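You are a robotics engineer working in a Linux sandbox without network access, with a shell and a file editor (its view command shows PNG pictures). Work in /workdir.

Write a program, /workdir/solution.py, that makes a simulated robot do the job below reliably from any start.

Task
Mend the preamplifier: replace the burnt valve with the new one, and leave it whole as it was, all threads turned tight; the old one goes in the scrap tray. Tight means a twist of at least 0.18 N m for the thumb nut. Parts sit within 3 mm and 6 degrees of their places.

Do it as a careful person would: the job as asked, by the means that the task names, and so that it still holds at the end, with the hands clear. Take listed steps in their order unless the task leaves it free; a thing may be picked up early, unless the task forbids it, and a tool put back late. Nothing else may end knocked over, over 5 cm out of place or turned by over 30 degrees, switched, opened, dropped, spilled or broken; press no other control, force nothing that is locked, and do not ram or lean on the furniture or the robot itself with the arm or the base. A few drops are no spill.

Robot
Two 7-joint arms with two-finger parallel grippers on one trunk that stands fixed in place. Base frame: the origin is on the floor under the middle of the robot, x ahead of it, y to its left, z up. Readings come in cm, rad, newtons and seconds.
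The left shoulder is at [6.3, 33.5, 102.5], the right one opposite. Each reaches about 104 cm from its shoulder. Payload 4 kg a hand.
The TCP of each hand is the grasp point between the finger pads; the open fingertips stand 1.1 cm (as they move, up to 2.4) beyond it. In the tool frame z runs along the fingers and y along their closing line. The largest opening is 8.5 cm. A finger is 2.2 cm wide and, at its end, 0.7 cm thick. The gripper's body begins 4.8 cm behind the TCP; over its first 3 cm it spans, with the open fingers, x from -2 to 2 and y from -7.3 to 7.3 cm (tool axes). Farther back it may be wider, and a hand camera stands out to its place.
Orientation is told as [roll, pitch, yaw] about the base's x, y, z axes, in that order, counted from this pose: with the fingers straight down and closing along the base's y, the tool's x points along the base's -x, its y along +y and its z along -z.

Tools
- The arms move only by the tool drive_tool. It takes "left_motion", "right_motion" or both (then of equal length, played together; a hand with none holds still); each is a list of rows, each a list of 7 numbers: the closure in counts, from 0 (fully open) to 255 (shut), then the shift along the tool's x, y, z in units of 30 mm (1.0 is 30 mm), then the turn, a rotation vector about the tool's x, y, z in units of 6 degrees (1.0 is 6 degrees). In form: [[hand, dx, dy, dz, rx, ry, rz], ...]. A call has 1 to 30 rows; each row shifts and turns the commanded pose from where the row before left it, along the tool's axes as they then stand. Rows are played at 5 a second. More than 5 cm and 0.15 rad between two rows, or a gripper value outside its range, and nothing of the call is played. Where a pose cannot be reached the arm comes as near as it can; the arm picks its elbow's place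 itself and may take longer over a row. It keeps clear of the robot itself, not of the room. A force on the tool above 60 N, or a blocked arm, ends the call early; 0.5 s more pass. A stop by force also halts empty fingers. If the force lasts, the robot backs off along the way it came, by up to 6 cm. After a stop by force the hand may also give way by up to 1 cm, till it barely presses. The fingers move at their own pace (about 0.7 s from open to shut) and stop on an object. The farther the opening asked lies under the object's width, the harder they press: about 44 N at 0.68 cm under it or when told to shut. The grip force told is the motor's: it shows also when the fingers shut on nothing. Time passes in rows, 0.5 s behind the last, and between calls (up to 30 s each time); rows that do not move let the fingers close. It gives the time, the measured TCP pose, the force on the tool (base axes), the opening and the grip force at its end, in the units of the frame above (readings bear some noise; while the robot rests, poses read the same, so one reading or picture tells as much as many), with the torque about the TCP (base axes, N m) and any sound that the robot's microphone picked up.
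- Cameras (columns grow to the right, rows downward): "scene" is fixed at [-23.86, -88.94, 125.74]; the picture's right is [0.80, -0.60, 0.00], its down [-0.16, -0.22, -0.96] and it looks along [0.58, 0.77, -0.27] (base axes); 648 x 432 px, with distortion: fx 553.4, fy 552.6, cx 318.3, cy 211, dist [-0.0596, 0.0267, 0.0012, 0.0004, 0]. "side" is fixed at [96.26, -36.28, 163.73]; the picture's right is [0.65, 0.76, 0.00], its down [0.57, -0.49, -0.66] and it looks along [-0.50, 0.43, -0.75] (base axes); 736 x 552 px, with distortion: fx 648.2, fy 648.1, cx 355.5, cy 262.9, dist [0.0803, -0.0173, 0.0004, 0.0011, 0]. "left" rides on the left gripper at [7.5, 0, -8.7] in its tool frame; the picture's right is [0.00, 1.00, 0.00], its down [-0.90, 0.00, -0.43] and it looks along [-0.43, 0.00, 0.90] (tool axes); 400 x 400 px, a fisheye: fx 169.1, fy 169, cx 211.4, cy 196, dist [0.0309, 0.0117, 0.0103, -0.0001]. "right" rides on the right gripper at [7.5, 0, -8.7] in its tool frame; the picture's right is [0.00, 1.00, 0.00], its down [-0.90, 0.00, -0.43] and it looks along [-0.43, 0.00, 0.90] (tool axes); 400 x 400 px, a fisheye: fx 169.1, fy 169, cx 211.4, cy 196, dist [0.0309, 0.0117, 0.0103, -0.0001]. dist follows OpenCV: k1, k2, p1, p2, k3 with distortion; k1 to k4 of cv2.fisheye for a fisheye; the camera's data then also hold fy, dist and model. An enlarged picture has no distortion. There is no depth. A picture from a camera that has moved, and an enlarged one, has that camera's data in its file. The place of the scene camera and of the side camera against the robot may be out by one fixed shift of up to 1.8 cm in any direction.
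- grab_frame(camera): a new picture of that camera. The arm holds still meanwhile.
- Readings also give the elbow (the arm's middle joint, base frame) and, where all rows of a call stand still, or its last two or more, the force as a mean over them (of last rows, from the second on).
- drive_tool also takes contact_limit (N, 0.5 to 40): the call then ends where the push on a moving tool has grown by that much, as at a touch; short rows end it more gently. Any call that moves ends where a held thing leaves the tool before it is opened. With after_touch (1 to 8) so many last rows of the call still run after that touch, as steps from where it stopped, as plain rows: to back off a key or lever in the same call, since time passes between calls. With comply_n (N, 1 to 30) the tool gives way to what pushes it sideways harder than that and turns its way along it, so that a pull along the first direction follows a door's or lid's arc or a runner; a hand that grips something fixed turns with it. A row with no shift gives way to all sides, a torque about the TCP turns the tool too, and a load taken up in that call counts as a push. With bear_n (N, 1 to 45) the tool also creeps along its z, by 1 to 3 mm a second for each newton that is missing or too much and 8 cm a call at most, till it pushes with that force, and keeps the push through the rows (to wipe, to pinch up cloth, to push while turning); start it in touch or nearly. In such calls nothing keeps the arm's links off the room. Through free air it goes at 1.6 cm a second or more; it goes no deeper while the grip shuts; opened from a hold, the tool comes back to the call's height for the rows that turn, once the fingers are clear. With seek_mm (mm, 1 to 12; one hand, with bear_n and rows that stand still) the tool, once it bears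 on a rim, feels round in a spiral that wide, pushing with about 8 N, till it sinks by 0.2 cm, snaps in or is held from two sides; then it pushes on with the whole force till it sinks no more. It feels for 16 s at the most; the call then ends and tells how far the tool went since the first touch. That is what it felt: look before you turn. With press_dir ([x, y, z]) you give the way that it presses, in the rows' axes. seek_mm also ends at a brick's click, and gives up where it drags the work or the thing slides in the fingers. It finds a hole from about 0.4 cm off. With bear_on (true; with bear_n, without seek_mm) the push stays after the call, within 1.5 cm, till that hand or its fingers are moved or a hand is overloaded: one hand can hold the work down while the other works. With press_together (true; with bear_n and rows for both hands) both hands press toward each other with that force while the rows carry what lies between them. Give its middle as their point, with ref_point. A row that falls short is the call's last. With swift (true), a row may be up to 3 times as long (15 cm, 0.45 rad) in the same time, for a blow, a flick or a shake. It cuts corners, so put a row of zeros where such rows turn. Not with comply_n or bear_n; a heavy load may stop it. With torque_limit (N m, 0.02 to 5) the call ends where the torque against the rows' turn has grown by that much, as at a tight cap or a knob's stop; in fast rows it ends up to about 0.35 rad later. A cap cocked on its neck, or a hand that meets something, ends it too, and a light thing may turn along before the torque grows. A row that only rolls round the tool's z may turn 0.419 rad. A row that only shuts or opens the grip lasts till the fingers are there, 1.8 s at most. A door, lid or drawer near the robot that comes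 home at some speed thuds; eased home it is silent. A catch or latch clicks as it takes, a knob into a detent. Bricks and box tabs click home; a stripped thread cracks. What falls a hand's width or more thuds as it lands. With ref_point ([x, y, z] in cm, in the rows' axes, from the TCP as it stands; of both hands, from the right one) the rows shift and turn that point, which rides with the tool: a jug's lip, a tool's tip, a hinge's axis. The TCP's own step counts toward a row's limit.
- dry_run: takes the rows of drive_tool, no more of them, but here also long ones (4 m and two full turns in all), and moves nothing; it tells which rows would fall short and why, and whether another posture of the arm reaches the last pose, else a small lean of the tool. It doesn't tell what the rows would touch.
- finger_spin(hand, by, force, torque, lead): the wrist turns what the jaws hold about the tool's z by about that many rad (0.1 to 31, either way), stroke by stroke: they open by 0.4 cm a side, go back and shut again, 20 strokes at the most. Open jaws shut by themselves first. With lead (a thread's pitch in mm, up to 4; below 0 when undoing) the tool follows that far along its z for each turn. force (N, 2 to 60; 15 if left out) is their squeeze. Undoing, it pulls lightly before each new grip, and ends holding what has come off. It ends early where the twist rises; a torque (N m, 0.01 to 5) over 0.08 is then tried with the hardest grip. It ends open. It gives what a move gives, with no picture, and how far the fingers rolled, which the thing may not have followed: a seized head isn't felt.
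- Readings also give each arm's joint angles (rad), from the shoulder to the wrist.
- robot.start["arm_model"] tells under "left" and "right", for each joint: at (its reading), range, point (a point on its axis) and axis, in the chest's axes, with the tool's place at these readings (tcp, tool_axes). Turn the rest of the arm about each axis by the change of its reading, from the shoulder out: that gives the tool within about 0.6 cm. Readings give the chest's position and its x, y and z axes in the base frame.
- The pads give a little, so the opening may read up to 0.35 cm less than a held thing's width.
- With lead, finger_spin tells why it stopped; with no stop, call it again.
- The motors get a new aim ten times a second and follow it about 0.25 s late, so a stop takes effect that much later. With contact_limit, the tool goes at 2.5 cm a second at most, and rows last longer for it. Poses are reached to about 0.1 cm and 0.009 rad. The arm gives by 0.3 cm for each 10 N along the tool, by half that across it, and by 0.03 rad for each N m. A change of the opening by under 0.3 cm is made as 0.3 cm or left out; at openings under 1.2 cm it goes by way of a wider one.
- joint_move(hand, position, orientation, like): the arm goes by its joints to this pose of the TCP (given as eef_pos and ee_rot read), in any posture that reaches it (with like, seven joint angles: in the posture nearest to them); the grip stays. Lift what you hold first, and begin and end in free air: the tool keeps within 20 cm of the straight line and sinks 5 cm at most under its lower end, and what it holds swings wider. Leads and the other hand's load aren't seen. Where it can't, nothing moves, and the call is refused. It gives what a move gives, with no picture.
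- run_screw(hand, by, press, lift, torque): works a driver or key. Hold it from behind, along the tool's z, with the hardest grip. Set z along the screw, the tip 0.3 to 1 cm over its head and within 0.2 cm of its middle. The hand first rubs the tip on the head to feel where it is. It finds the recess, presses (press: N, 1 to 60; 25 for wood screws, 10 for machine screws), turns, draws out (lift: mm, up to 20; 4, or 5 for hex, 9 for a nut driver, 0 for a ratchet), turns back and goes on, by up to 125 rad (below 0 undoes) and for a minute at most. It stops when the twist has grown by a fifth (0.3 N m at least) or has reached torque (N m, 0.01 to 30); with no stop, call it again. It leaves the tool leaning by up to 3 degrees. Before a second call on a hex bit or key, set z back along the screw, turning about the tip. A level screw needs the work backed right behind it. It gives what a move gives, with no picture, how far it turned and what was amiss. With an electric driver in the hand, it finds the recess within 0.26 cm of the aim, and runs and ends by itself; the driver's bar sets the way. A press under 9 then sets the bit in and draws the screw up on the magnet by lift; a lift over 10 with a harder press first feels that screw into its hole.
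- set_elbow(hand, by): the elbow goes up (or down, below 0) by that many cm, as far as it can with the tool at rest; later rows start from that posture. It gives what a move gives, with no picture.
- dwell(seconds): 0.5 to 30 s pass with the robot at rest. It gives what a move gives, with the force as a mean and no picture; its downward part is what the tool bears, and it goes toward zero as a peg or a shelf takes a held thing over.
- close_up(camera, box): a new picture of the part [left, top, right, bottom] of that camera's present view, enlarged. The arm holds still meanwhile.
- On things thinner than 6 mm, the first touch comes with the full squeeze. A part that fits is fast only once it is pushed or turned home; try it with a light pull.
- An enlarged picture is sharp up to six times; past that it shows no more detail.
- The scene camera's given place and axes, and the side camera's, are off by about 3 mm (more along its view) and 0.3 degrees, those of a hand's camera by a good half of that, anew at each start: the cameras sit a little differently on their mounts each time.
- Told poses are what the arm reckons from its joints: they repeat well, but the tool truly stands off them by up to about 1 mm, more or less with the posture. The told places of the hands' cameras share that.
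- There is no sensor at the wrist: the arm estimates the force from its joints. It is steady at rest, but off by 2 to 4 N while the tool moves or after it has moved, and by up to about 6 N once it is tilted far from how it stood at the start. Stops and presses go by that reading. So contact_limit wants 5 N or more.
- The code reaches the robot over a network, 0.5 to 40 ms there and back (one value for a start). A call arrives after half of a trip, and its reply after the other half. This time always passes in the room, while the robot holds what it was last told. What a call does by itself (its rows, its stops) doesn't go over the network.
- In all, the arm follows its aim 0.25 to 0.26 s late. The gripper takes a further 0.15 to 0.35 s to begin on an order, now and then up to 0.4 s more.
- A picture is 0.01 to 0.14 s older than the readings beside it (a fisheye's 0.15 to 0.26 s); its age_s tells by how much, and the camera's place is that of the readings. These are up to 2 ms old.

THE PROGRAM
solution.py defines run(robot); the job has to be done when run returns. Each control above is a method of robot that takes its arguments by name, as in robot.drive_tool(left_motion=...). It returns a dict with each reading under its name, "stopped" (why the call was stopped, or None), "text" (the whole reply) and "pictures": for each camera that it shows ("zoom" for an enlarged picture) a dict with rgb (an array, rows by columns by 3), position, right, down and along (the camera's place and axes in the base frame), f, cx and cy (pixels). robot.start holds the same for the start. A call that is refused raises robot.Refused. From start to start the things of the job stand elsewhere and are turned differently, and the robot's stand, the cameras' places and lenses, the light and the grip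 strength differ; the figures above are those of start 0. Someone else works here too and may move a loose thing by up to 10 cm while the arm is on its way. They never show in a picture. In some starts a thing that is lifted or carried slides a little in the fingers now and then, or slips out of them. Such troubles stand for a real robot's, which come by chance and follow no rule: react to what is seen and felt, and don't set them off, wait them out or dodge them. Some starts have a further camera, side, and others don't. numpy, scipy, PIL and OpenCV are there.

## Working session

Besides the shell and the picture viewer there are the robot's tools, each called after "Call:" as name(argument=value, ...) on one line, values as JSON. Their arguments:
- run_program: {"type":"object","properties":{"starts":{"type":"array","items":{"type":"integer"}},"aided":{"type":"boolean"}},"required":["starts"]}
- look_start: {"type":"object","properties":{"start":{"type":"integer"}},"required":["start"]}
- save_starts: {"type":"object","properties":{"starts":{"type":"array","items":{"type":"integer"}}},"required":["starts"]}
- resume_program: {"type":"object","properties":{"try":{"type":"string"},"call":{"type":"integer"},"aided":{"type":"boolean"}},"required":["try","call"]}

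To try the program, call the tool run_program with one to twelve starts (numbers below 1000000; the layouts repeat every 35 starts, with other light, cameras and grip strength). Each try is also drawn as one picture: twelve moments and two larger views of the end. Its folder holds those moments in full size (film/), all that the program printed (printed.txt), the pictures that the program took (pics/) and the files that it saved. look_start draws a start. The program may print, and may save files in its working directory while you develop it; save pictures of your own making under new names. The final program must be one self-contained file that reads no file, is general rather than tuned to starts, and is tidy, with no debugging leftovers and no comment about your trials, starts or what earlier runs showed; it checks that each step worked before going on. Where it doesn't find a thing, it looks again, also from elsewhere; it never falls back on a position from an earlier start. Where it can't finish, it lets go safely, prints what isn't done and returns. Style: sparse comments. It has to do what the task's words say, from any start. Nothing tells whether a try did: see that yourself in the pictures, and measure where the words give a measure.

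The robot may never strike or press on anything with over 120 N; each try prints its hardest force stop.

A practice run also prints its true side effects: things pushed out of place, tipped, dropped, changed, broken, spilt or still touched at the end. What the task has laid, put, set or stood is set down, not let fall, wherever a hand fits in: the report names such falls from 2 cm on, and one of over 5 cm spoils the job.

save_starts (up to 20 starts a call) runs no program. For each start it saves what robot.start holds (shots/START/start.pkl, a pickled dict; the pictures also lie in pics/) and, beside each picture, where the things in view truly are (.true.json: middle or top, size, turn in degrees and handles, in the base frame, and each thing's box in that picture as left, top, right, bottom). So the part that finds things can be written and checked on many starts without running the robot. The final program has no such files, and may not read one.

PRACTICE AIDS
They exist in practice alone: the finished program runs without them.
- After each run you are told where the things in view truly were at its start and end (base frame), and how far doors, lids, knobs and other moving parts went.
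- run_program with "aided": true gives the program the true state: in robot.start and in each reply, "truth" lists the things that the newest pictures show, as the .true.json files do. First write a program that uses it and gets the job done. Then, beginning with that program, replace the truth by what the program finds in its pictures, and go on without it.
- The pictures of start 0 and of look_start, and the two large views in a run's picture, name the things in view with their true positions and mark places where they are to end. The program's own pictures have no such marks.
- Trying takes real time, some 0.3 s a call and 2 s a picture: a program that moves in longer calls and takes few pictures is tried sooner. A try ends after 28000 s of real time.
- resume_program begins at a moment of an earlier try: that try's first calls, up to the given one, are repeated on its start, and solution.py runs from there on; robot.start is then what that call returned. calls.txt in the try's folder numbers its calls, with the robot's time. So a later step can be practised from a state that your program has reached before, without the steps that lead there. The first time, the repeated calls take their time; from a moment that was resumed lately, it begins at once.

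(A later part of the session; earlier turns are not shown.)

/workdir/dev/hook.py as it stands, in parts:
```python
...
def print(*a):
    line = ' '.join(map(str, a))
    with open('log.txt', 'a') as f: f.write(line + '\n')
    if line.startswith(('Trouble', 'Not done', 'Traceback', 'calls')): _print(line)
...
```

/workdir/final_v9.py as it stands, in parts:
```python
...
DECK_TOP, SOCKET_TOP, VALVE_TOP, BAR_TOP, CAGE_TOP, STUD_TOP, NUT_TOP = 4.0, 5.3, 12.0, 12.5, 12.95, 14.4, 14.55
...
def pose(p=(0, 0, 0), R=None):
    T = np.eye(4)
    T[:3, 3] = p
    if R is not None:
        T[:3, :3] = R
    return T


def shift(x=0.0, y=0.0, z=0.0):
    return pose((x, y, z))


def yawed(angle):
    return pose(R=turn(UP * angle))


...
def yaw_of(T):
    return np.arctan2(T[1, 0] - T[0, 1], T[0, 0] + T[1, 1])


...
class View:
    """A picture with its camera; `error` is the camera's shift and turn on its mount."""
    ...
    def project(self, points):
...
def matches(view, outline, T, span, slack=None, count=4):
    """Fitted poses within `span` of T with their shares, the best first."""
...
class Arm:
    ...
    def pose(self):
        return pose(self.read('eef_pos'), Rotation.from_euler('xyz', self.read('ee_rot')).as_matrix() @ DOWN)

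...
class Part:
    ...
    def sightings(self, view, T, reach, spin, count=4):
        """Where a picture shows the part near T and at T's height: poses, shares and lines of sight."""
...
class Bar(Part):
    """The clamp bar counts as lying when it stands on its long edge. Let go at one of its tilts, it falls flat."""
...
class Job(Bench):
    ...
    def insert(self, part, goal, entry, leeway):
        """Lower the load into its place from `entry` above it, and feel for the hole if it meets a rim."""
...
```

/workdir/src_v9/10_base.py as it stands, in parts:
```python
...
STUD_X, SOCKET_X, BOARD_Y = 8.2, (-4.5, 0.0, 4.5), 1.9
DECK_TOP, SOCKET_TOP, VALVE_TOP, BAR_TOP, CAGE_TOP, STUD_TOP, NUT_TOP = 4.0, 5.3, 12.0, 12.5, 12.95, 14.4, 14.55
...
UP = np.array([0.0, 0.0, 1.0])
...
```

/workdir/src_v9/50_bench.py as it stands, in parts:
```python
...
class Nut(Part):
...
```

```bash
cd /workdir && ls runs/056_start877/pics | grep png | tail -70 | tr '\n' ' '; echo; sed -n 225,330p runs/056_start877/calls.txt | cut -c1-170; cat dev/sheet.py; cat src/20_view.py src/35_fit.py
```

```text
580_zoom.png 583_zoom.png 592_zoom.png 597_zoom.png 606_zoom.png 612_zoom.png 628_zoom.png 629_zoom.png 630_zoom.png 634_zoom.png 638_zoom.png 645_zoom.png 648_zoom.png 657_zoom.png 663_zoom.png 672_zoom.png 678_zoom.png 690_zoom.png 691_zoom.png 692_zoom.png 696_zoom.png 700_zoom.png 711_zoom.png 717_zoom.png 726_zoom.png 733_zoom.png 746_zoom.png 747_zoom.png 748_zoom.png 752_zoom.png 756_zoom.png 767_zoom.png 773_zoom.png 781_zoom.png 787_zoom.png 798_zoom.png 799_zoom.png 800_zoom.png 804_zoom.png 808_zoom.png 815_zoom.png 823_zoom.png 829_zoom.png 838_zoom.png 844_zoom.png 856_zoom.png 857_zoom.png 858_zoom.png 862_zoom.png 866_zoom.png 879_zoom.png 885_zoom.png 894_zoom.png 900_zoom.png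 915_zoom.png 916_zoom.png 917_zoom.png 921_zoom.png 925_zoom.png 937_zoom.png 943_zoom.png 951_zoom.png 956_zoom.png 970_zoom.png 971_zoom.png 972_zoom.png 976_zoom.png 980_zoom.png 992_zoom.png 998_zoom.png 
225 658.4 s drive_tool
226 659.4 s dwell
227 659.4 s close_up
228 660.3 s drive_tool
229 662.8 s drive_tool
230 663.5 s drive_tool
231 665.3 s drive_tool
232 666.0 s drive_tool
233 668.1 s drive_tool
234 669.7 s drive_tool
235 672.8 s drive_tool
236 673.5 s drive_tool
237 674.5 s dwell
238 674.5 s close_up
239 681.1 s drive_tool
240 681.8 s drive_tool
241 682.8 s dwell
242 682.8 s close_up
243 683.7 s drive_tool
244 684.5 s drive_tool
245 685.2 s drive_tool
246 685.9 s drive_tool
247 688.4 s drive_tool
248 689.5 s drive_tool
249 690.8 s drive_tool
250 691.8 s dwell
251 691.8 s close_up
252 694.4 s drive_tool
253 695.5 s drive_tool
254 696.5 s dwell
255 696.5 s close_up
256 697.7 s drive_tool
257 699.2 s drive_tool
258 700.0 s drive_tool
259 701.0 s dwell
260 701.0 s close_up
261 701.8 s drive_tool
262 703.3 s drive_tool
263 704.0 s drive_tool
264 705.8 s drive_tool
265 706.5 s drive_tool
266 708.6 s drive_tool
267 709.3 s drive_tool
268 710.0 s drive_tool
269 713.2 s drive_tool
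270 713.9 s drive_tool
271 714.9 s dwell
272 714.9 s close_up
273 721.5 s drive_tool
274 722.2 s drive_tool
275 723.3 s dwell
276 723.3 s close_up
277 724.1 s drive_tool
278 724.8 s drive_tool
279 725.7 s drive_tool
280 726.4 s drive_tool
281 728.7 s drive_tool
282 729.8 s drive_tool
283 731.5 s drive_tool
284 732.5 s dwell
285 732.5 s close_up
286 734.8 s drive_tool
287 735.5 s drive_tool
288 736.5 s dwell
289 736.5 s close_up
290 736.6 s close_up
291 738.0 s drive_tool
292 738.8 s drive_tool
293 739.9 s drive_tool
294 740.9 s dwell
295 740.9 s close_up
296 742.1 s drive_tool
297 744.0 s drive_tool
298 744.7 s drive_tool
299 745.7 s dwell
300 745.7 s close_up
301 746.5 s drive_tool
302 749.0 s drive_tool
303 749.8 s drive_tool
304 751.6 s drive_tool
305 753.7 s drive_tool
306 755.2 s drive_tool
307 755.9 s drive_tool
308 758.0 s drive_tool
309 758.8 s drive_tool
310 759.8 s dwell
311 759.8 s close_up
312 762.2 s drive_tool
313 762.9 s drive_tool
314 764.0 s dwell
315 764.0 s close_up
316 770.3 s drive_tool
317 771.0 s drive_tool
318 772.0 s dwell
319 772.0 s close_up
320 773.4 s drive_tool
321 774.4 s dwell
322 774.4 s close_up
323 779.3 s drive_tool
324 780.4 s drive_tool
325 781.7 s drive_tool
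326 783.0 s drive_tool
327 785.7 s drive_tool
328 786.4 s drive_tool
329 787.4 s dwell
330 787.4 s close_up
import sys
from PIL import Image, ImageDraw
run=sys.argv[1]; names=sys.argv[2:]
import glob
n=len(names); cols=min(4,n); S=400 if n>3 else 600
W=Image.new('RGB',(cols*S,((n+cols-1)//cols)*S))
for i,nm in enumerate(names):
    f=glob.glob('/workdir/runs/%s/pics/%s_*.png'%(run,nm))[0]
    im=Image.open(f).convert('RGB').resize((S,S)); ImageDraw.Draw(im).text((3,3),nm,fill=(255,255,0))
    W.paste(im,((i%cols)*S,(i//cols)*S))
W.save('/workdir/dev/v.png')

class View:
    """A picture with its camera; `error` is the camera's shift and turn on its mount."""

    def __init__(self, picture, error=np.zeros(6), cover=()):
        self.picture, self.rgb, self.cover = picture, picture['rgb'], list(cover)
        axes = np.array([picture[k] for k in CAMERA_AXES], float)
        self.eye = picture['position'] + error[:3] @ axes
        self.axes = turn(error[3:]) @ axes
        self.tensors, self.clear = {}, None

    def project(self, points):
        pic = self.picture
        d = (points - self.eye) @ self.axes.T
        side = np.hypot(d[..., 0], d[..., 1]) + 1e-9
        if pic.get('model') == 'fisheye':
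            angle = np.arctan2(side, d[..., 2])
            radius = angle * np.polyval([*pic['dist'][::-1], 1], np.minimum(angle, 1.4) ** 2)
        else:
            radius = side / np.maximum(d[..., 2], 1e-3)
            if 'dist' in pic:
                radius = radius * np.polyval([*pic['dist'][1::-1], 1], np.minimum(radius, 1.5) ** 2)
        return d[..., :2] * (radius / side)[..., None] * (pic['f'], pic.get('fy', pic['f'])) + (pic['cx'], pic['cy'])

    @staticmethod
    def sample(image, pixels):
        return cv2.remap(image, pixels.astype(np.float32), None, cv2.INTER_LINEAR)

    def mask(self):
        """1 where the picture shows the room, 0 where the hand is in the way."""
        if self.clear is None:
            self.clear = np.ones(self.rgb.shape[:2], np.float32)
            for corners in self.cover:
                hull = cv2.convexHull(np.clip(self.project(corners), -2e4, 2e4).astype(np.int32))
                cv2.fillConvexPoly(self.clear, hull, 0)
        return self.clear

    def colours(self, points):
        """Colours at an (n, m, 3) array of points, and whether these are in sight."""
        pixels = self.project(points)
        return self.sample(self.rgb.astype(np.float32), pixels), self.sample(self.mask(), pixels) > 0.9

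    def edge_strength(self, pixels, along, blur):
        """Contrast of edges that run in the given directions at the given pixels."""
        if blur not in self.tensors:
            r, g, b = np.log(cv2.GaussianBlur(self.rgb.astype(np.float32), (0, 0), blur) + 20).transpose(2, 0, 1)
            channels = np.dstack([(r + g + b) / 3, 0.8 * (r - b), 0.8 * (r - g)])
            gx, gy = (cv2.Scharr(channels, -1, *d, scale=2.5 * blur / 32) for d in ((1, 0), (0, 1)))
            tensor = np.dstack([(gx * gx).sum(2), (gx * gy).sum(2), (gy * gy).sum(2)])
            self.tensors[blur] = tensor * self.mask()[..., None]
        xx, xy, yy = self.sample(self.tensors[blur], pixels).transpose(2, 0, 1)
        tx, ty = (along / (np.linalg.norm(along, axis=-1, keepdims=True) + 1e-9)).transpose(2, 0, 1)
        lengthwise = np.maximum(xx * tx * tx + 2 * xy * tx * ty + yy * ty * ty, 0)
        return np.maximum(np.sqrt(np.maximum(xx + yy - lengthwise, 0)) - np.sqrt(lengthwise), 0)


def blueness(rgb):
    r, g, b = np.moveaxis(rgb, -1, 0)
    return np.clip((np.minimum(g, b) - r) / (g + 15) / 0.08, 0, 1) * (b < 1.7 * g)


def redness(rgb):
    r, g, b = np.moveaxis(rgb, -1, 0)
    return np.clip(((r - np.maximum(g, b)) / (r + 15) - 0.5) / 0.12, 0, 1) * (g < 1.3 * b + 5)


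def streaks(rgb):
    """How much more orange than their surroundings narrow stripes are."""
    r, g, b = np.log(cv2.GaussianBlur(rgb.astype(np.float32), (0, 0), 1) + 8).transpose(2, 0, 1)
    orange = np.clip(np.minimum(r - g, g - b), 0.2, 0.7)
    stripes = cv2.morphologyEx(orange, cv2.MORPH_TOPHAT, cv2.getStructuringElement(cv2.MORPH_ELLIPSE, (41, 41)))
    return cv2.GaussianBlur(np.minimum(stripes, 0.25), (0, 0), 2.5)


def spottiness(rgb, radius):
    """How much a spot differs from its surroundings on nearly all sides, the more the yellower it is."""
    r, g, b = np.log(cv2.GaussianBlur(rgb, (0, 0), radius / 4) + 20).transpose(2, 0, 1)
    colour = np.dstack([(r + g + b) / 6, r - b, r - g])
    ways = np.round(radius * np.column_stack([np.cos(HEADINGS), np.sin(HEADINGS)])).astype(int)
    contrasts = [np.linalg.norm(colour - np.roll(colour, way, (0, 1)), axis=2) for way in ways]
    return np.sort(contrasts, axis=0)[1] * (r > b) * np.clip((g - b) / 0.45, 0.3, 1)


def plane(frame, xs, ys, z=0.0):
    return apply(frame, np.stack([*np.meshgrid(xs, ys), np.full((len(ys), len(xs)), z)], -1))



def nudged(T, x):
    return T @ pose(x[:3], turn(x[3:]))


def trace(view, outline, T):
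    """Pixels of an outline, its normals there, and how they move along these as the pose changes."""
    points, tangents = outline(apply(inv(T), view.eye)).transpose(1, 0, 2)
    steps = [tangents, *np.eye(3), *(np.cross(axis, points) for axis in np.eye(3))]
    pixels = view.project(apply(T, points))
    motion = (view.project(apply(T, np.array([points + 1e-3 * step for step in steps]))) - pixels) / 1e-3
    normals = motion[0, :, ::-1] * (1, -1) / (np.linalg.norm(motion[0], axis=1, keepdims=True) + 1e-9)
    return pixels, normals, (motion[1:] * normals).sum(2).T


def nearest_edges(view, outline, T, reach):
    """For each outline point: whether it is in sight, the best edge's offset and strength, and the point's motion."""
    pixels, normals, motion = trace(view, outline, T)
    offsets = np.linspace(-reach, reach, 25)
    along = np.repeat(normals[:, None, ::-1] * (1, -1), len(offsets), 1)
    strength = view.edge_strength(pixels[:, None] + offsets[:, None] * normals[:, None], along, 1 + reach // 8)
    before, here, after = strength[:, :-2], strength[:, 1:-1], strength[:, 2:]
    merit = np.log1p(here / 0.03) * (here > before) * (here >= after) * np.exp(-(offsets[1:-1] / reach) ** 2)
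    at = np.arange(len(pixels)), merit.argmax(1)
    between = (after - before)[at] / (2 * (2 * here - before - after)[at] + 1e-9)
    miss = offsets[at[1] + 1] + np.clip(between, -1, 1) * reach / 12
    return view.sample(view.mask(), pixels[None])[0] > 0.9, miss, here[at] * (merit[at] > 0), motion


def refine(views, outline, T, slack, reach, x):
    """Pull an outline onto the pictures' edges; `slack` is how well T is known, in its own axes.

    Gives the pose and the share of the outline that lies on edges."""
    prior = np.diag(1 / np.maximum(slack, 1e-6) ** 2)
    for reach in (reach, 0.7 * reach, 4.0, 3.0, 3.0, 3.0):
        seen, *edges = map(np.concatenate, zip(*(nearest_edges(view, outline, nudged(T, x), reach) for view in views)))
        if seen.mean() < 0.25:
            return T, 0.0
        miss, strength, motion = (values[seen] for values in edges)
        firm, step = np.clip(strength / 0.05 - 0.2, 0, 1), np.zeros(6)
        variance = 1 + 0.03 ** 2 * (motion[:, :2] ** 2).sum(1).mean()
        for _ in range(4):
            weight = firm * 20 / seen.sum() / variance / (1 + ((miss - motion @ step) / (0.3 * reach)) ** 2)
            step = np.linalg.solve(motion.T * weight @ motion + prior, motion.T * weight @ miss - prior @ x)
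        x = x + step
    return nudged(T, x), np.sum(firm / (1 + ((miss - motion @ step) / 2) ** 4)) / max(seen.sum(), 0.6 * len(seen))


def search(view, outline, T, span, count):
    """The best matches on a grid of poses within `span` of T, and the grid's step in pixels."""
    extent = np.multiply(span, np.sqrt((trace(view, outline, T)[2] ** 2).mean(0)))
    step = 3.0
    while np.prod(2 * np.round(extent / step) + 1) > 40000:
        step *= 1.15
    sizes = 2 * np.round(extent / step).astype(int) + 1
    ticks = [np.linspace(-s, s, n) if n > 1 else [0.0] for s, n in zip(span, sizes)]
    shifts, turns = (np.array(list(itertools.product(*part))) for part in (ticks[:3], ticks[3:]))
    scores = np.zeros((len(shifts), len(turns)))
    for k, vector in enumerate(turns):
        edges = moved(outline, pose(R=turn(vector)))(apply(inv(T), view.eye))
        points, tangents = edges[np.linspace(0, len(edges) - 1, 70).astype(int)].transpose(1, 0, 2)
        for part in np.array_split(np.arange(len(shifts)), len(shifts) // 5000 + 1):
            pixels, ahead = (view.project(apply(T, p + shifts[part, None])) for p in (points, points + 0.01 * tangents))
            strength = view.edge_strength(pixels, ahead - pixels, round(0.5 * step, 1))
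            scores[part, k] = np.log1p(np.minimum(strength, 0.4) / 0.03).mean(1)
    peaks = scores * (scores == maximum_filter(scores.reshape(sizes), 3).reshape(scores.shape))
    best = zip(*np.unravel_index(np.argsort(-peaks, axis=None)[:count], peaks.shape))
    return [np.r_[shifts[i], turns[k]] for i, k in best if peaks[i, k] > 0], step


def matches(view, outline, T, span, slack=None, count=4):
    """Fitted poses within `span` of T with their shares, the best first."""
    slack = np.array(span if slack is None else slack, float)
    starts, step = search(view, outline, T, span, count)
    fits = [refine([view], outline, T, slack, max(5.0, 1.5 * step), x) for x in [np.zeros(6), *starts]]

    def merit(fit):
        change = inv(T) @ fit[0]
        surprise = np.sum((np.r_[change[:3, 3], turn_of(change[:3, :3])] / np.maximum(slack, 1e-3)) ** 2)
        return fit[1] - min(0.02 * surprise, 0.15)

    return sorted(fits, key=merit, reverse=True)


def strongest(fits, count):
    return sorted(fits, key=lambda fit: -fit[1])[:count]


def orange_lines(views, points, length, count=6):
    """Poses of lines, along x, that run through an array of points and lie on orange stripes in the pictures."""
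    maps = [streaks(view.rgb) * view.mask() for view in views]

    def votes(places):
        return sum(view.sample(image, view.project(places)) for view, image in zip(views, maps))

    def line_votes(lines):
        heading, slope = lines[:, 3:].T
        ways = np.column_stack([np.cos(heading) * np.cos(slope), np.sin(heading) * np.cos(slope), -np.sin(slope)])
        return votes(lines[:, None, :3] + np.linspace(-length / 2, length / 2, 19)[:, None] * ways[:, None]).sum(1)

    random, odds = np.random.default_rng(0), votes(points).ravel().astype(float) ** 6 + 1e-12
    middles = random.choice(points.reshape(-1, 3), 30000, p=odds / odds.sum())
    lines = np.column_stack([middles, random.uniform(0, np.pi, len(middles)), random.normal(0, 0.4, len(middles))])
    lines = lines[np.argsort(-line_votes(lines))]
    for _ in range(count):
        best = lines[0]
        for spread in (1, 0.5, 0.25):
            near = best + spread * random.normal(0, (0.7, 0.7, 0.7, 0.06, 0.06), (1000, 5))
            best = near[line_votes(near).argmax()]
        T = pose(best[:3]) @ yawed(best[3]) @ pitched(best[4])
        yield T
        lines = lines[1:][(abs(apply(inv(T), lines[1:, :3])) > (5, 2.5, 4)).any(1)]
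        if not len(lines):
            return
```

```bash
cd /workdir && cat src/30_shapes.py src/40_arm.py; sed -n 1,40p src/10_base.py
```

```text
# An outline is an array of edge points, each with the edge's direction, as seen from `eye` in the thing's frame.
def ring(radius, z=0.0, x=0.0, y=0.0, facing=None):
    angles = np.linspace(0, 2 * np.pi, int(14 + 22 * radius), endpoint=False)
    out = np.column_stack([np.cos(angles), np.sin(angles), 0 * angles])
    edges = np.stack([(x, y, z) + radius * out, np.cross(UP, out)], 1)
    return edges if facing is None else edges[((facing - edges[:, 0]) * out).sum(1) > 0]


def line(a, b, spacing=0.5):
    a, b = np.array(a, float), np.array(b, float)
    length = np.linalg.norm(b - a)
    points = np.linspace(a, b, int(length / spacing) + 3)[1:-1]
    return np.stack([points, np.broadcast_to((b - a) / length, points.shape)], 1)


def rectangle(width, depth, z=0.0, y=0.0, spacing=0.5, corner=0.0):
    w, d, c = width / 2, depth / 2, corner
    return np.vstack([line((c - w, y + s * d, z), (w - c, y + s * d, z), spacing) for s in (-1, 1)]
                     + [line((s * w, y + c - d, z), (s * w, y + d - c, z), spacing / 2) for s in (-1, 1)])


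def flanks(eye, radius, low, high):
    """The two sides of an upright cylinder."""
    distance = np.hypot(*eye[:2])
    if distance < 1.5 * radius:
        return np.zeros((0, 2, 3))
    angles = np.arctan2(eye[1], eye[0]) + np.array([-1, 1]) * np.arccos(radius / distance)
    feet = radius * np.column_stack([np.cos(angles), np.sin(angles)])
    return np.vstack([line((*foot, low), (*foot, high), 0.2) for foot in feet])


def dome(eye, radius, z):
    """The skyline of the upper half of a ball."""
    sight = eye - z * UP
    distance = np.linalg.norm(sight)
    R = Rotation.align_vectors([sight], [UP])[0].as_matrix()
    edges = ring(radius * np.sqrt(1 - (radius / distance) ** 2), radius ** 2 / distance) @ R.T
    edges[:, 0] += z * UP
    return edges[edges[:, 0, 2] > z]


def cylinder(eye, radius, low, high):
    rims = [ring(radius, z, facing=None if whole else eye) for z, whole in ((high, eye[2] > high), (low, eye[2] < low))]
    return np.vstack([*rims, flanks(eye, radius, low, high)])


def nut_outline(eye):
    if eye[2] > np.hypot(*eye[:2]):
        return np.vstack([ring(1.285, -0.03), ring(0.35, -0.04), ring(1.3, -1.1, facing=eye)[::2]])
    collar = behind(lambda eye: cylinder(eye, 0.68, -1.6, -1.1), [((-1.2, -1.2, -1.1), (1.2, 1.2, 0))])(eye)
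    holes = [ring(0.35, z) for z, in_sight in ((0, eye[2] > 3), (-1.6, eye[2] < -4)) if in_sight]
    return np.vstack([cylinder(eye, 1.285, -1.08, -0.03), collar, *holes])


def cage_outline(eye):
    return np.vstack([rectangle(21, 5.6), ring(0.4, x=-STUD_X), ring(0.4, x=STUD_X)])


def bar_outline(eye):
    middle, half = -0.4 * UP, np.array([9.5, 1.7, 0.4])
    sight, edges = eye - middle, []
    for (a, b, c), (s, t) in itertools.product(((0, 1, 2), (1, 2, 0), (2, 0, 1)), itertools.product((-1, 1), repeat=2)):
        if (s * sight[a] > half[a]) != (t * sight[b] > half[b]):
            ends = np.zeros((2, 3))
            ends[:, a], ends[:, b], ends[:, c] = s, t, (-1, 1)
            edges.append(line(*middle + half * ends, 0.5 if c == 0 else 0.25))
    if abs(sight[2]) > 0.3 * abs(sight[1]):
        edges += [ring(1.08, 0.4 * np.sign(sight[2]) - 0.4, x)[::2] for x in SOCKET_X]
    return np.vstack(edges)


def valve_outline(eye):
    return np.vstack([dome(eye, 1.41, -1.2), flanks(eye, 1.39, -5.1, -1.2)[::2],
                      ring(1.55, -5.12, facing=eye), ring(1.55, -6.47, facing=eye), flanks(eye, 1.55, -6.47, -5.12)])


def burnt_outline(eye):
    return np.vstack([valve_outline(eye), ring(1.4, -1.96, facing=eye)])


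def socket_outline(eye):
    return np.vstack([ring(radius) for radius in (1.68, 1.04, 0.68, 0.46)])


def stud_outline(eye):
    return np.vstack([ring(0.2), ring(0.3, -0.1, facing=-eye), flanks(eye, 0.3, -1.3, -0.1)])


def tray_outline(eye):
    return np.vstack([rectangle(11.5, 8.5, corner=0.7), rectangle(10.9, 7.9, corner=0.7)])


def chassis_outline(eye):
    cans = [ring(1.18, 9.0, x, 6.9)[::2] for x in (3.0, 7.5)]
    return np.vstack([rectangle(23.9, 14.9, DECK_TOP, 2.47, 0.8, 0.3), *cans])


def moved(outline, T):
    """The outline of a thing that stands at T."""
    def placed(eye):
        edges = outline(apply(inv(T), eye)) @ T[:3, :3].T
        edges[:, 0] += T[:3, 3]
        return edges
    return placed


def joined(*outlines):
    return lambda eye: np.vstack([outline(eye) for outline in outlines])


def behind(outline, boxes):
    """What is left of an outline behind boxes, each given by its lowest and highest corner."""
    def visible(eye):
        edges = outline(eye)
        for corners in boxes:
            crossings = (np.array(corners)[:, None] - eye) / (edges[:, 0] - eye + 1e-9)
            enter, leave = crossings.min(0).max(1), crossings.max(0).min(1)
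            edges = edges[enter > np.minimum(leave, 0.97)]
        return edges
    return visible


def finger_length(width):
    return np.sqrt(5.7 ** 2 - (width / 2 - 0.63) ** 2) - 3.33


def hand_blocks(width):
    """Corners of the pads, the links and the palm in the tool's frame."""
    inner, tip = width / 2, finger_length(width)
    pad = block((-1.15, 1.15), (inner, inner + 0.8), (tip - 3.8, tip))
    link = np.vstack([block((-1.4, 1.4), (inner + 0.6, inner + 1.6), [tip - 2.0]),
                      block((-2.0, 2.0), (min(inner, 1.3), inner + 3.3), [-4.8])])[[0, 4, 1, 5, 2, 6, 3, 7]]
    return [pad, link, pad * (1, -1, 1), link * (1, -1, 1), block((-3.8, 2.0), (-6, 6), (-8, -5.3))]


@functools.cache
def hand_points(width):
    """Points all over the hand, with its knuckles, its camera, its rear box and the wrist."""
    knuckle = 6.05 + width / 6
    blocks = [*hand_blocks(width)[:4], block((-1.6, 1.6), (-knuckle, knuckle), (-8.5, -5.3)),
              block((-6.2, 9.3), (-2, 2), (-12, -7.2)), block((4, 8.5), (-4.7, 4.7), (-17, -13.5))]
    blocks += [block((-r, r), (-r, r), (z - 4, z)) for r, z in ((4.2, -8), (4.8, -14), (5.4, -20), (6, -26))]
    mixes = [np.column_stack([1 - t, t]) for t in (np.linspace(0, 1, n) for n in (9, 4, 3))]
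    return np.vstack([np.einsum('ia,jb,kc,abcd->ijkd', *mixes, b.reshape(2, 2, 2, 3)).reshape(-1, 3) for b in blocks])


class Arm:
    def __init__(self, robot, readings, side):
        self.robot, self.readings, self.side = robot, readings, side
        chest = pose(readings['chest position'], np.transpose(readings['chest axes']))
        model = readings['arm_model'][side]
        self.shoulder = apply(chest, model['point'][1])
        self.signs = np.resize([-np.sign(model['axis'][0][2]), 1], 7)
        self.closure, self.load, self.error, self.calibrated, self.still = 0, None, np.zeros(6), False, True
        self.lens = readings['pictures'][side]
        self.mount = inv(self.pose) @ pose(self.lens['position'], np.transpose([self.lens[k] for k in CAMERA_AXES]))

    def read(self, name):
        return np.array(self.readings[f'{self.side}_{name}'])

    @property
    def pose(self):
        return pose(self.read('eef_pos'), Rotation.from_euler('xyz', self.read('ee_rot')).as_matrix() @ DOWN)

    @property
    def width(self):
        return float(self.read('gripper_width'))

    @property
    def lost_load(self):
        return self.load is not None and self.width < 0.3

    def call(self, control, **arguments):
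        if 'camera' in arguments and not self.still:
            self.call('dwell', seconds=0.5)
        self.still = control == 'dwell' or 'camera' in arguments
        try:
            reply = getattr(self.robot, control)(**arguments)
        except self.robot.Refused as refusal:
            raise Trouble(f'{control} was refused: {refusal}') from None
        self.readings.update(reply)
        return reply

    def posture(self, T):
        """The wrist's distance from the shoulder, and joint angles with the elbow up and all roll in the last joint."""
        way = apply(T, (0, 0, -HAND_LENGTH)) - self.shoulder
        reach, azimuth = np.linalg.norm(way), np.arctan2(way[1], way[0])
        cosine = (UPPER_ARM ** 2 + reach ** 2 - FOREARM ** 2) / (2 * UPPER_ARM * reach)
        slant = np.arccos(way[2] / reach) - np.arccos(np.clip(cosine, -1, 1))
        out, up = np.hypot(*way[:2]) - UPPER_ARM * np.sin(slant), way[2] - UPPER_ARM * np.cos(slant)
        droop = (np.pi / 2 - np.arctan2(up, out)) % (2 * np.pi)
        wrist = pitched(-droop) @ yawed(-azimuth) @ T
        roll = yaw_of(wrist @ yawed(np.pi))
        return reach, self.signs * (-azimuth, slant, 0, droop - slant, 0, np.arccos(np.clip(wrist[2, 2], -1, 1)), roll)

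    def strain(self, T):
        reach, q = self.posture(T)
        if reach > FULL_REACH or abs(q[6]) > 2.7 or q[5] > 1.95 or q[3] > 2.45:
            return np.inf
        return 0.15 * max(reach - 68, 0) ** 2 + max(abs(q[6]) - 1.6, 0) + 10 * max(0.3 - q[1], 0)

    def within_reach(self, T, reach=69.0):
        way = apply(T, (0, 0, -HAND_LENGTH)) - self.shoulder
        excess = 1 - np.sqrt(max(reach ** 2 - way[2] ** 2, 0)) / np.hypot(*way[:2])
        return shift(*(-max(excess, 0) * way[:2])) @ T

    def outward(self, point):
        way = point - self.shoulder
        return np.arctan2(way[1], way[0])

    def rows(self, T, step):
        """Rows of a straight move that rolls the last joint the way it can go."""
        here = self.pose
        D = here[:3, :3].T @ T[:3, :3]
        roll = yaw_of(D)
        if abs(roll) > 0.3:
            needed = self.signs[6] * (self.posture(T)[1][6] - self.read('joint angles')[4::2].sum())
            roll += 2 * np.pi * round((needed - roll) / (2 * np.pi))
        swing, way = turn_of(D @ turn(-UP * roll)), (T - here)[:3, 3]
        n = int(max(1, np.ceil(np.linalg.norm(way) / step), np.ceil((abs(roll) + np.linalg.norm(swing)) / 0.14)))
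        axes = [here[:3, :3] @ turn(swing * i / n) @ turn(UP * roll * i / n) for i in range(n + 1)]
        return [[*(way @ a / n / 3), *np.degrees(turn_of(a.T @ b)) / 6] for a, b in zip(axes, axes[1:])]

    def drive(self, rows, **options):
        rows = [[self.closure, *map(float, row)] for row in rows]
        for first in range(0, len(rows), 30):
            reply = self.call('drive_tool', **{f'{self.side}_motion': rows[first:first + 30]}, **options)
            if self.lost_load:
                raise Trouble(f'the {self.load.name} left the fingers')
            if reply['stopped']:
                break
        return reply

    def at(self, T, distance=0.4, angle=0.04):
        return all(np.less(gap(self.pose, T), (distance, angle)))

    def go(self, T, step=None, leeway=0.4):
        for _ in range(2):
            if not self.at(T, 0.03, 0.003):
                stopped = self.drive(self.rows(T, step or (2.0 if self.load else 3.5)))['stopped']
                if stopped:
                    raise Trouble(stopped)
            if self.at(T, leeway, leeway / 10):
                return
        raise Trouble(f'the {self.side} hand falls short')

    def settle(self, T):
        """Work the play out of the last millimetre."""
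        for _ in range(3):
            if self.at(T, 0.05, 0.006):
                break
            self.drive([0.6 * np.array(row) for row in self.rows(T, 1.0)])

    def feel(self, T, step=0.2, limit=6.0):
        """Move toward T; tells whether a touch ended the move."""
        return bool(self.drive(self.rows(T, step), contact_limit=limit)['stopped'])

    def ease(self, T):
        """Go to T where something might be in the way."""
        for _ in range(3):
            before = self.pose
            if not self.feel(T, 0.5, 8.0) or self.at(T, 0.15):
                return self.go(T)
            if self.at(before):
                break
        raise Trouble(f'something is in the way of the {self.side} hand')

    def press(self, force, **options):
        return self.drive([[0] * 6] * 10, bear_n=force, press_dir=(-UP @ self.pose[:3, :3]).tolist(), **options)

    def swing(self, T):
        """Go to T by the joints, into the plain posture."""
        self.call('joint_move', hand=self.side, position=T[:3, 3].tolist(), like=self.posture(T)[1].tolist(),
                  orientation=Rotation.from_matrix(T[:3, :3] @ DOWN).as_euler('xyz').tolist())

    def jaws(self, width):
        self.closure = int(np.clip(255 * (1 - width / FULL_OPENING), 0, 255))
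        self.drive([[0] * 6])

    def view(self, picture, of_load=False):
        blocks = hand_blocks(self.width)
        if self.load and not of_load:
            blocks.append(apply(self.load.in_hand, self.load.corners))
        return View(picture, self.error, [apply(self.pose, corners) for corners in blocks])

    def look(self, camera=None):
        picture = self.call('grab_frame', camera=camera or self.side)['pictures'][camera or self.side]
        return View(picture) if camera else self.view(picture)

    def close_up(self, outline, T, margin=1.0, of_load=False):
        """An enlarged picture of an outline at T, with a margin in cm."""
        camera = self.pose @ self.mount
        whole = View({**self.lens, 'position': camera[:3, 3], **dict(zip(CAMERA_AXES, camera[:3, :3].T))})
        points = apply(T, outline(apply(inv(T), whole.eye))[:, 0])
        pixels = whole.project(points[:, None] + apply(pose(R=T[:3, :3]), margin * block((-1, 1), (-1, 1), [0])))
        size = self.lens['rgb'].shape[0]
        low, high = np.clip([pixels.min((0, 1)), pixels.max((0, 1))], 0, size)
        half = np.clip((high - low).max() / 2, size / 12, 0.38 * size)
        middle = np.clip((low + high) / 2, half, size - half)
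        box = np.round([*(middle - half), *(middle + half)]).astype(int).tolist()
        return self.view(self.call('close_up', camera=self.side, box=box)['pictures']['zoom'], of_load)
"""Replace the preamplifier's burnt valve. Lengths are in cm, angles in rad, poses are 4x4 matrices."""
import functools
import itertools

import cv2
import numpy as np
from scipy.ndimage import maximum_filter
from scipy.optimize import least_squares
from scipy.spatial.transform import Rotation

# The amplifier's frame lies on the mat midway between the studs: x to the right, y away from the robot.
# A part's frame lies at the middle of its top.
STUD_X, SOCKET_X, BOARD_Y = 8.2, (-4.5, 0.0, 4.5), 1.9
DECK_TOP, SOCKET_TOP, VALVE_TOP, BAR_TOP, CAGE_TOP, STUD_TOP, NUT_TOP = 4.0, 5.3, 12.0, 12.5, 12.95, 14.4, 14.55
PITCH, THREAD, TIGHT = 0.1, 0.6, 0.5
UPPER_ARM, FOREARM, FULL_REACH, HAND_LENGTH, FULL_OPENING = 42.1, 31.45, 73.0, 30.95, 8.53

CAMERA_AXES = ('right', 'down', 'along')
HEADINGS = np.radians(np.arange(0, 360, 30))
LEANS = (0, 0.1, -0.1, 0.2, -0.2, 0.3, -0.3, 0.4)
UP = np.array([0.0, 0.0, 1.0])
DOWN = np.diag([-1.0, 1.0, -1.0])


class Trouble(Exception):
    """A step did not work."""


def turn(vector):
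    return cv2.Rodrigues(np.asarray(vector, float))[0]


def turn_of(R):
    return Rotation.from_matrix(R).as_rotvec()


def pose(p=(0, 0, 0), R=None):
    T = np.eye(4)
    T[:3, 3] = p
    if R is not None:
```

```bash
cd /workdir && ls runs/056_start877/pics | grep png | sed -n 38,75p | tr '\n' ' '; sed -n 195,226p runs/056_start877/calls.txt | tr '\n' ';'; sed -n 330,420p runs/056_start877/calls.txt | grep -v drive_tool | grep -v dwell | tr '\n' ';'
```

```text
166_zoom.png 170_zoom.png 188_zoom.png 192_zoom.png 209_zoom.png 214_zoom.png 228_zoom.png 232_zoom.png 241_zoom.png 247_zoom.png 253_zoom.png 264_zoom.png 268_zoom.png 278_zoom.png 282_zoom.png 287_zoom.png 299_zoom.png 303_zoom.png 313_zoom.png 317_zoom.png 318_zoom.png 323_zoom.png 328_zoom.png 339_zoom.png 344_zoom.png 348_zoom.png 351_zoom.png 359_zoom.png 360_zoom.png 365_zoom.png 370_zoom.png 383_zoom.png 388_zoom.png 389_zoom.png 395_zoom.png 409_zoom.png 415_zoom.png 421_zoom.png 195 553.8 s drive_tool;196 618.9 s finger_spin;197 620.2 s drive_tool;198 623.3 s drive_tool;199 624.1 s drive_tool;200 626.2 s drive_tool;201 626.9 s drive_tool;202 627.9 s dwell;203 627.9 s close_up;204 636.6 s drive_tool;205 637.3 s drive_tool;206 638.3 s dwell;207 638.3 s close_up;208 640.1 s drive_tool;209 640.8 s drive_tool;210 641.5 s drive_tool;211 642.2 s drive_tool;212 644.7 s drive_tool;213 646.0 s drive_tool;214 647.5 s drive_tool;215 648.5 s dwell;216 648.5 s close_up;217 650.8 s drive_tool;218 651.5 s drive_tool;219 653.3 s drive_tool;220 654.3 s dwell;221 654.3 s close_up;222 655.1 s drive_tool;223 656.2 s drive_tool;224 657.7 s drive_tool;225 658.4 s drive_tool;226 659.4 s dwell;330 787.4 s close_up;331 787.6 s close_up;336 792.5 s close_up;341 799.0 s close_up;353 814.2 s close_up;358 818.6 s close_up;359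 818.8 s close_up;365 826.9 s close_up;379 844.6 s close_up;384 849.4 s close_up;390 856.5 s close_up;394 864.5 s close_up;410 882.6 s close_up;411 882.7 s close_up;412 882.8 s close_up;416 886.3 s close_up;420 889.3 s close_up;
```

```bash
cd /workdir && ls runs/056_start877/pics | grep png | sort -n | tail -12 | tr '\n' ' '; python3 dev/sheet.py 056_start877 915 916 917 921 925 937 943 951 956 970 971 972
```

```text
925_zoom.png 937_zoom.png 943_zoom.png 951_zoom.png 956_zoom.png 970_zoom.png 971_zoom.png 972_zoom.png 976_zoom.png 980_zoom.png 992_zoom.png 998_zoom.png 
```

View /workdir/dev/v.png

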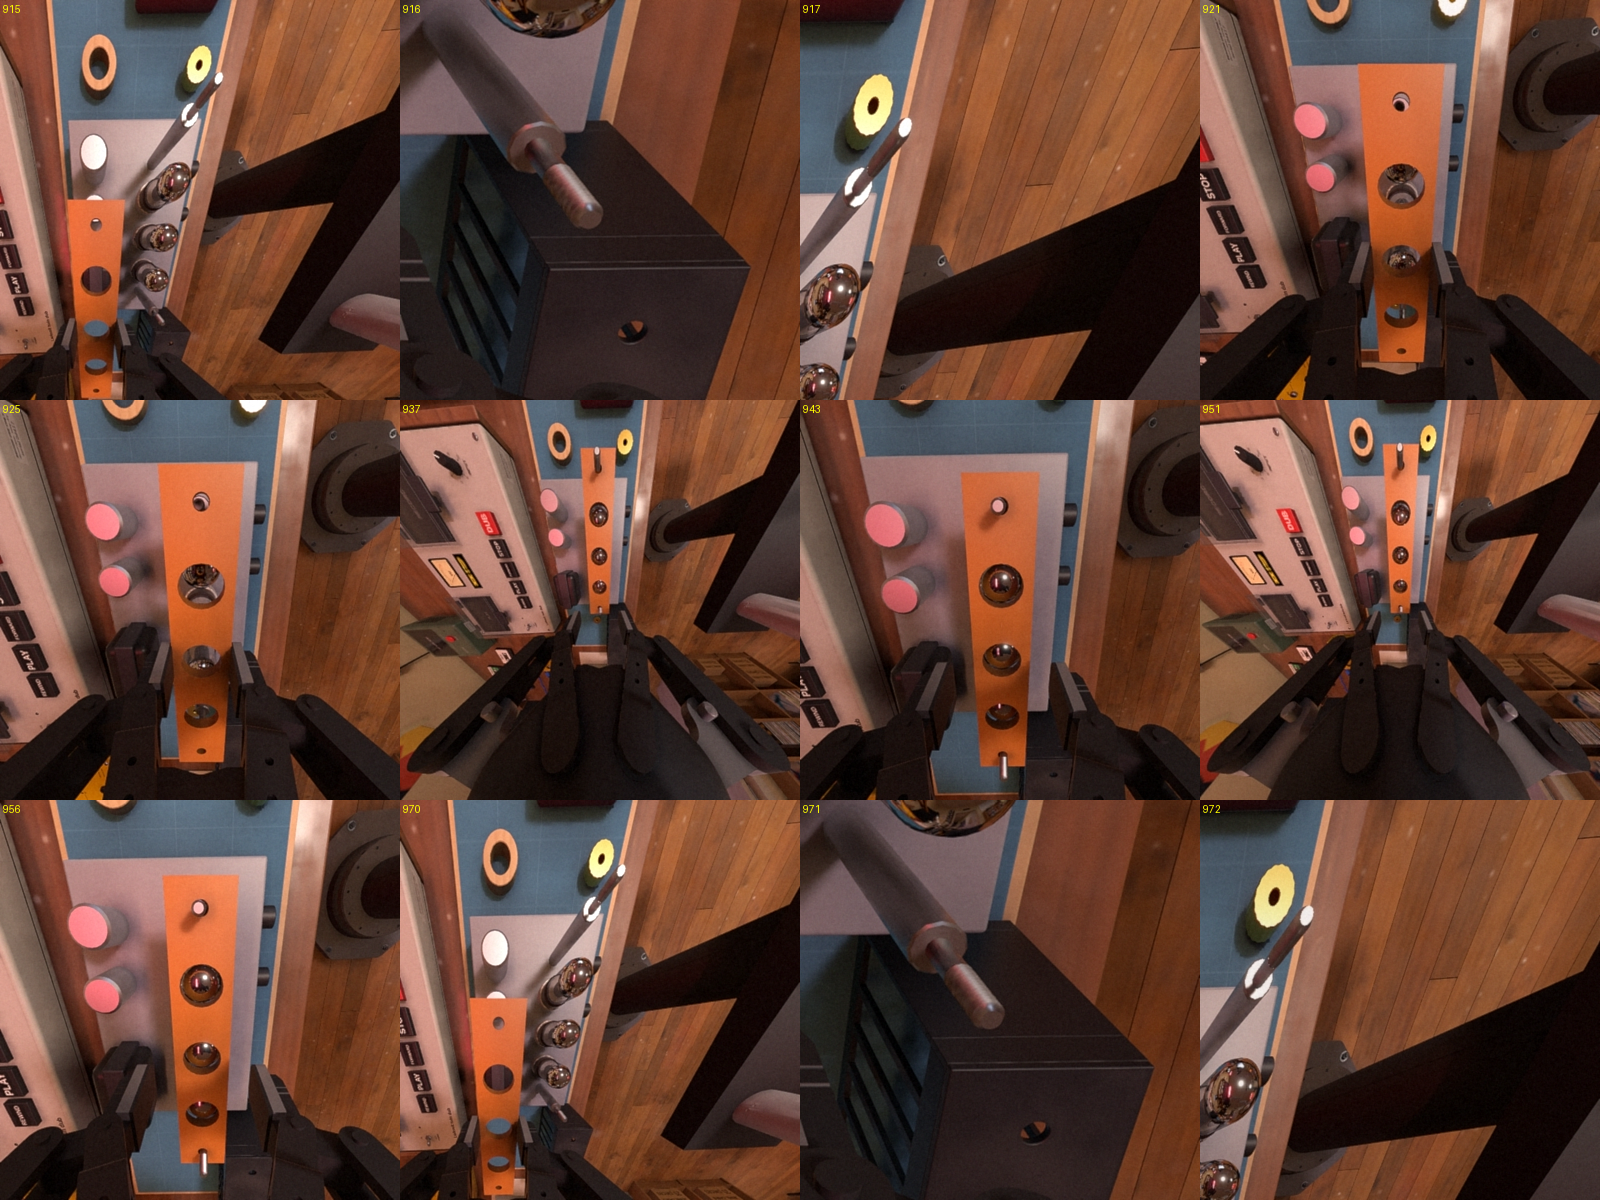

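```bash
cd /workdir && cat runs/056_start877/pics/937_zoom.json; echo; cat > dev/t38.py <<'EOF'
import sys, json, glob, numpy as np
from PIL import Image
sys.path.insert(0,'/workdir')
import final_v9 as S
from final_v9 import *
def load(run,n):
    f=glob.glob('/workdir/runs/%s/pics/%03d_*.png'%(run,n))[0]
    d=json.load(open(f[:-4]+'.json')); d['rgb']=np.array(Image.open(f).convert('RGB'))
    for k in ('position','right','down','along'): d[k]=np.array(d[k])
    return d
if __name__=='__main__':
    run='056_start877'
    amp=pose((59.9,13.9,76.9))@yawed(np.radians(-92.3))
    bar=Bar()
    for a,b in ((879,885),(894,900),(937,943),(951,956),(992,998)):
        bar.pose=amp@bar.home; sights=[]
        for n in (a,b):
            v=View(load(run,n))
            T,share,ray=next(bar.sightings(v,bar.pose,1.0,0.1))
            print(n,np.round(T[:3,3],2),round(np.degrees(yaw_of(T)),1),round(share,2),np.round(ray,2),np.round(v.eye,1))
            bar.pose=T; sights.append((T[:3,3],ray))
        (first,steep),(second,slant)=sights
        print('  climb',(first - second) @ (slant - steep) / (np.sum((slant - steep) ** 2) + 0.01))
    for n,x in ((916,-8.2),(917,8.2),(971,-8.2),(972,8.2)):
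        v=View(load(run,n)); T=amp@shift(x,0,STUD_TOP)
        f,s=matches(v,stud_outline,T,(0.5,0.5,0,0,0,0),(0.4,0.4,0.01,0,0,0))[0]
        print(n,v.project(T[:3,3]),v.rgb.shape,np.round(f[:3,3],2),s,np.round(v.eye,1))
EOF
python3 dev/t38.py
```

```text
{"position": [59.89, 13.88, 104.0], "right": [-0.9985, 0.0548, 0.0015], "down": [0.0502, 0.902, 0.4288], "along": [0.0222, 0.4282, -0.9034], "f": 93.2, "cx": 199.8, "cy": 199.8, "age_s": 0.245}
879 [60.04 14.04 89.4 ] -93.0 0.98 [-0.01 -0.01  1.  ] [ 60.   13.9 103.9]
885 [60.   14.17 89.4 ] -92.6 0.92 [-0.03 -0.62  1.  ] [ 59.6   6.5 101.9]
  climb 0.20212903324868617
894 [60.02 14.04 89.4 ] -93.0 0.98 [-0.01 -0.    1.  ] [ 59.9  14.  103.8]
900 [60.   14.17 89.4 ] -92.6 0.92 [-0.04 -0.6   1.  ] [ 59.4   6.5 102.2]
  climb 0.213433096652734
937 [60.05 13.98 89.4 ] -93.0 0.99 [-0.01 -0.01  1.  ] [ 59.9  13.9 104. ]
943 [60.01 14.11 89.4 ] -92.7 0.93 [-0.04 -0.61  1.  ] [ 59.6   6.4 101.9]
  climb 0.2095345300544829
951 [60.05 13.99 89.4 ] -93.1 0.99 [-0.01 -0.01  1.  ] [ 60.   13.9 103.9]
956 [60.02 14.1  89.4 ] -92.7 0.94 [-0.03 -0.59  1.  ] [ 59.6   6.5 102.3]
  climb 0.17755305287373957
992 [60.06 13.99 89.4 ] -93.0 0.99 [-0.   -0.01  1.  ] [ 60.   13.8 103.9]
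998 [60.02 14.13 89.4 ] -92.7 0.93 [-0.04 -0.61  1.  ] [ 59.6   6.5 101.9]
  climb 0.23212193079315796
916 [191.71565181 205.96891424] (400, 400, 3) [60.22 22.39 91.3 ] 0.8821119188268256 [ 67.   13.5 104. ]
917 [105.17044348 124.90296161] (400, 400, 3) [59.58  5.76 91.3 ] 0.9482050434241547 [ 67.   13.5 104. ]
971 [193.73760884 205.55294419] (400, 400, 3) [60.22 22.4  91.3 ] 0.9006780979554792 [ 66.9  13.6 104. ]
972 [107.17534684 112.47344642] (400, 400, 3) [59.59  5.77 91.3 ] 0.9455528911992875 [ 66.9  13.6 104. ]
```

```bash
cd /workdir && cat > dev/t39.py <<'EOF'
from t38 import *
run='056_start877'
amp=pose((59.9,14.0,76.9))@yawed(np.radians(-92.3))
nuts=[Nut('l',-STUD_X,()),Nut('r',STUD_X,())]
for group in ((16,17,22,23,27,28,33,34,39,40),(49,50,55,56,61,62,66,67,72,73)):
    seen=[]
    for i,n in enumerate(group):
        k=i%2; nut=nuts[k]; nut.pose=amp@nut.home
        view=View(load(run,n))
        T,share,_=next(nut.sightings(view,nut.pose,0.9,0))
        print(n,k,np.round(T[:3,3],2),round(share,2),np.round(view.eye,1))
        if share>0.5: seen.append((view.picture,k,view.project(T[:3,3])))
    def misses(x):
        places = x[6:].reshape(2, 3)
        angles = [(View(picture, x[:6]).project(places[k]) - pixel) / picture['f'] for picture, k, pixel in seen]
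        way = places[1] - places[0]
        return np.r_[np.ravel(angles) / 0.0015, x[:3] / 0.15, x[3:6] / 0.0025,
                     (np.linalg.norm(way) - 2 * STUD_X) / 0.02, way[2] / 0.02]
    guess = np.concatenate([np.zeros(6)] + [nut.pose[:3, 3] for nut in nuts])
    fit = least_squares(misses, guess, loss='soft_l1', x_scale='jac')
    left, right = fit.x[6:].reshape(2, 3)
    print('err',np.round(fit.x[:6],4),left,right,np.median(abs(fit.fun)))
    A=pose((left + right) / 2 - NUT_TOP * UP) @ yawed(np.arctan2(*(right - left)[1::-1]))
    err=fit.x[:6]
    pts=[]
    for n,x in ((971,-8.2),(972,8.2)):
        v=View(load(run,n),err); T=A@shift(x,0,STUD_TOP)
        f,s=matches(v,stud_outline,T,(0.3,0.3,0,0,0,0),(0.3,0.3,0.01,0,0,0))[0]
        pts.append(f[:3,3]); print(n,np.round(f[:3,3],2),round(s,2))
    print('amp',np.round(A[:3,3],2),'studs',np.round((pts[0]+pts[1])/2,2),np.linalg.norm(pts[0]-pts[1]))
    bar=Bar()
    for a,b in ((937,943),(992,998)):
        bar.pose=A@bar.home; sights=[]
        for n in (a,b):
            v=View(load(run,n),err)
            T,share,ray=next(bar.sightings(v,bar.pose,1.0,0.1))
            print(n,np.round(T[:3,3],2),round(np.degrees(yaw_of(T)),1),round(share,2))
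            bar.pose=T; sights.append((T[:3,3],ray))
        (first,steep),(second,slant)=sights
        print('  climb',(first - second) @ (slant - steep) / (np.sum((slant - steep) ** 2) + 0.01))
EOF
cd dev && python3 t39.py
```

```text
16 0 [60.43 22.3  91.45] 0.75 [ 54.1   9.1 107. ]
17 1 [59.81  5.76 91.45] 0.86 [ 54.1   9.1 107. ]
22 0 [60.22 22.36 91.45] 0.89 [ 61.9  10.5 109. ]
23 1 [59.58  5.9  91.45] 0.92 [ 61.9  10.5 109. ]
27 0 [60.16 22.35 91.45] 0.87 [ 67.   11.4 112.1]
28 1 [59.52  5.85 91.45] 0.95 [ 67.   11.4 112.1]
33 0 [60.09 22.31 91.45] 0.82 [ 68.4  17.7 103.9]
34 1 [59.44  5.64 91.45] 0.89 [ 68.4  17.7 103.9]
39 0 [60.23 22.12 91.45] 0.83 [ 58.5  21.3 107.1]
40 1 [59.6   5.56 91.45] 0.91 [ 58.5  21.3 107.1]
err [ 0.0536 -0.144   0.0797  0.0012 -0.0002 -0.0006] [60.264004   22.18773882 91.48428747] [59.62884913  5.79995133 91.49535684] 0.4475848983160128
971 [60.25 22.22 91.34] 0.89
972 [59.62  5.81 91.34] 0.94
amp [59.95 13.99 76.94] studs [59.94 14.01 91.34] 16.42153999201252
937 [59.99 13.91 89.44] -93.1 0.98
943 [59.94 13.94 89.44] -92.7 0.93
  climb 0.042514840889673625
992 [59.99 13.92 89.44] -93.0 0.99
998 [59.95 13.96 89.44] -92.7 0.93
  climb 0.06428013909739147
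49 0 [60.01 21.54 91.45] 0.69 [ 55.    1.2 107.7]
50 1 [59.4   5.58 91.45] 0.87 [ 55.    1.2 107.7]
55 0 [60.37 22.09 91.45] 0.81 [ 63.8  14.1 109.8]
56 1 [59.72  5.93 91.45] 0.63 [ 63.8  14.1 109.8]
61 0 [60.18 22.12 91.45] 0.89 [ 57.4  11.8 112.7]
62 1 [59.55  5.99 91.45] 0.97 [ 57.4  11.8 112.7]
66 0 [60.23 22.19 91.45] 0.0 [ 50.3  12.4 104.6]
67 1 [59.2   6.03 91.45] 0.84 [ 50.3  12.4 104.6]
72 0 [59.65 21.93 91.45] 0.89 [ 46.3  10.8 107.8]
73 1 [59.06  5.93 91.45] 0.87 [ 46.3  10.8 107.8]
err [-4.000e-03  1.567e-01 -1.107e-01  2.300e-03 -8.000e-04 -1.000e-04] [60.11554338 22.1786262  91.26006819] [59.46944211  5.78867832 91.26804386] 0.384653047261845
971 [60.23 22.51 91.11] 0.57
972 [59.39  5.68 91.11] 0.95
amp [59.79 13.98 76.71] studs [59.81 14.09 91.11] 16.848376109937284
937 [60.06 14.1  89.21] -93.0 0.99
943 [60.02 14.47 89.21] -92.7 0.93
  climb 0.583135855981973
992 [60.05 14.11 89.21] -93.0 0.99
998 [60.03 14.49 89.21] -92.7 0.93
  climb 0.6030002320402781
```

```bash
cd /workdir && cat runs/056_start897/printed.txt; ls runs/056_start897/pics | grep png | sort -n | sed -n 50,140p | tr '\n' ' '
```

```text
Done: find the amplifier.
Done: take off the left nut.
Done: take off the right nut.
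Done: take off the cage.
Trouble: the clamp bar left the fingers.
Trouble: the fingers missed the clamp bar.
Trouble: the fingers missed the clamp bar.
Trouble: the fingers missed the clamp bar.
Trouble: the fingers missed the clamp bar.
Trouble: the fingers missed the clamp bar.
Trouble: the fingers missed the clamp bar.
Trouble: the fingers missed the clamp bar.
Trouble: the fingers missed the clamp bar.
Trouble: the fingers missed the clamp bar.
Not done: take off the clamp bar; find the burnt valve; put the burnt valve in the tray; plug in the new valve; put back the clamp bar; put back the cage; screw on the left nut; screw on the right nut
Trouble: stopped in row 2 (left hand): the held thing left the tool; the commanded pose is now the measured one.
268_zoom.png 277_zoom.png 283_zoom.png 289_zoom.png 307_left.png 311_left.png 315_left.png 320_zoom.png 321_zoom.png 326_zoom.png 331_zoom.png 348_zoom.png 353_zoom.png 371_zoom.png 376_zoom.png 392_zoom.png 399_zoom.png 418_zoom.png 424_zoom.png 441_zoom.png 447_zoom.png 467_zoom.png 472_zoom.png 490_zoom.png 495_zoom.png 514_zoom.png 520_zoom.png 
```

```bash
cd /workdir && ls shots | head -50 | tr '\n' ' '; ls runs/056_start897/film; python3 dev/sheet.py 056_start897 307 311 315 320 326 331 348 353 371 376 392 399
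```

```text
0 1 10 1003 11 12 13 14 15 16 17 18 19 2 20 2013 21 22 23 24 25 26 27 28 29 3 30 31 32 33 34 35 4 49 5 500018 53 6 7 8 88 9 00_0s.png
01_15s.png
02_34s.png
03_60s.png
04_80s.png
05_160s.png
06_246s.png
07_356s.png
08_602s.png
09_744s.png
10_870s.png
11_988s.png
```

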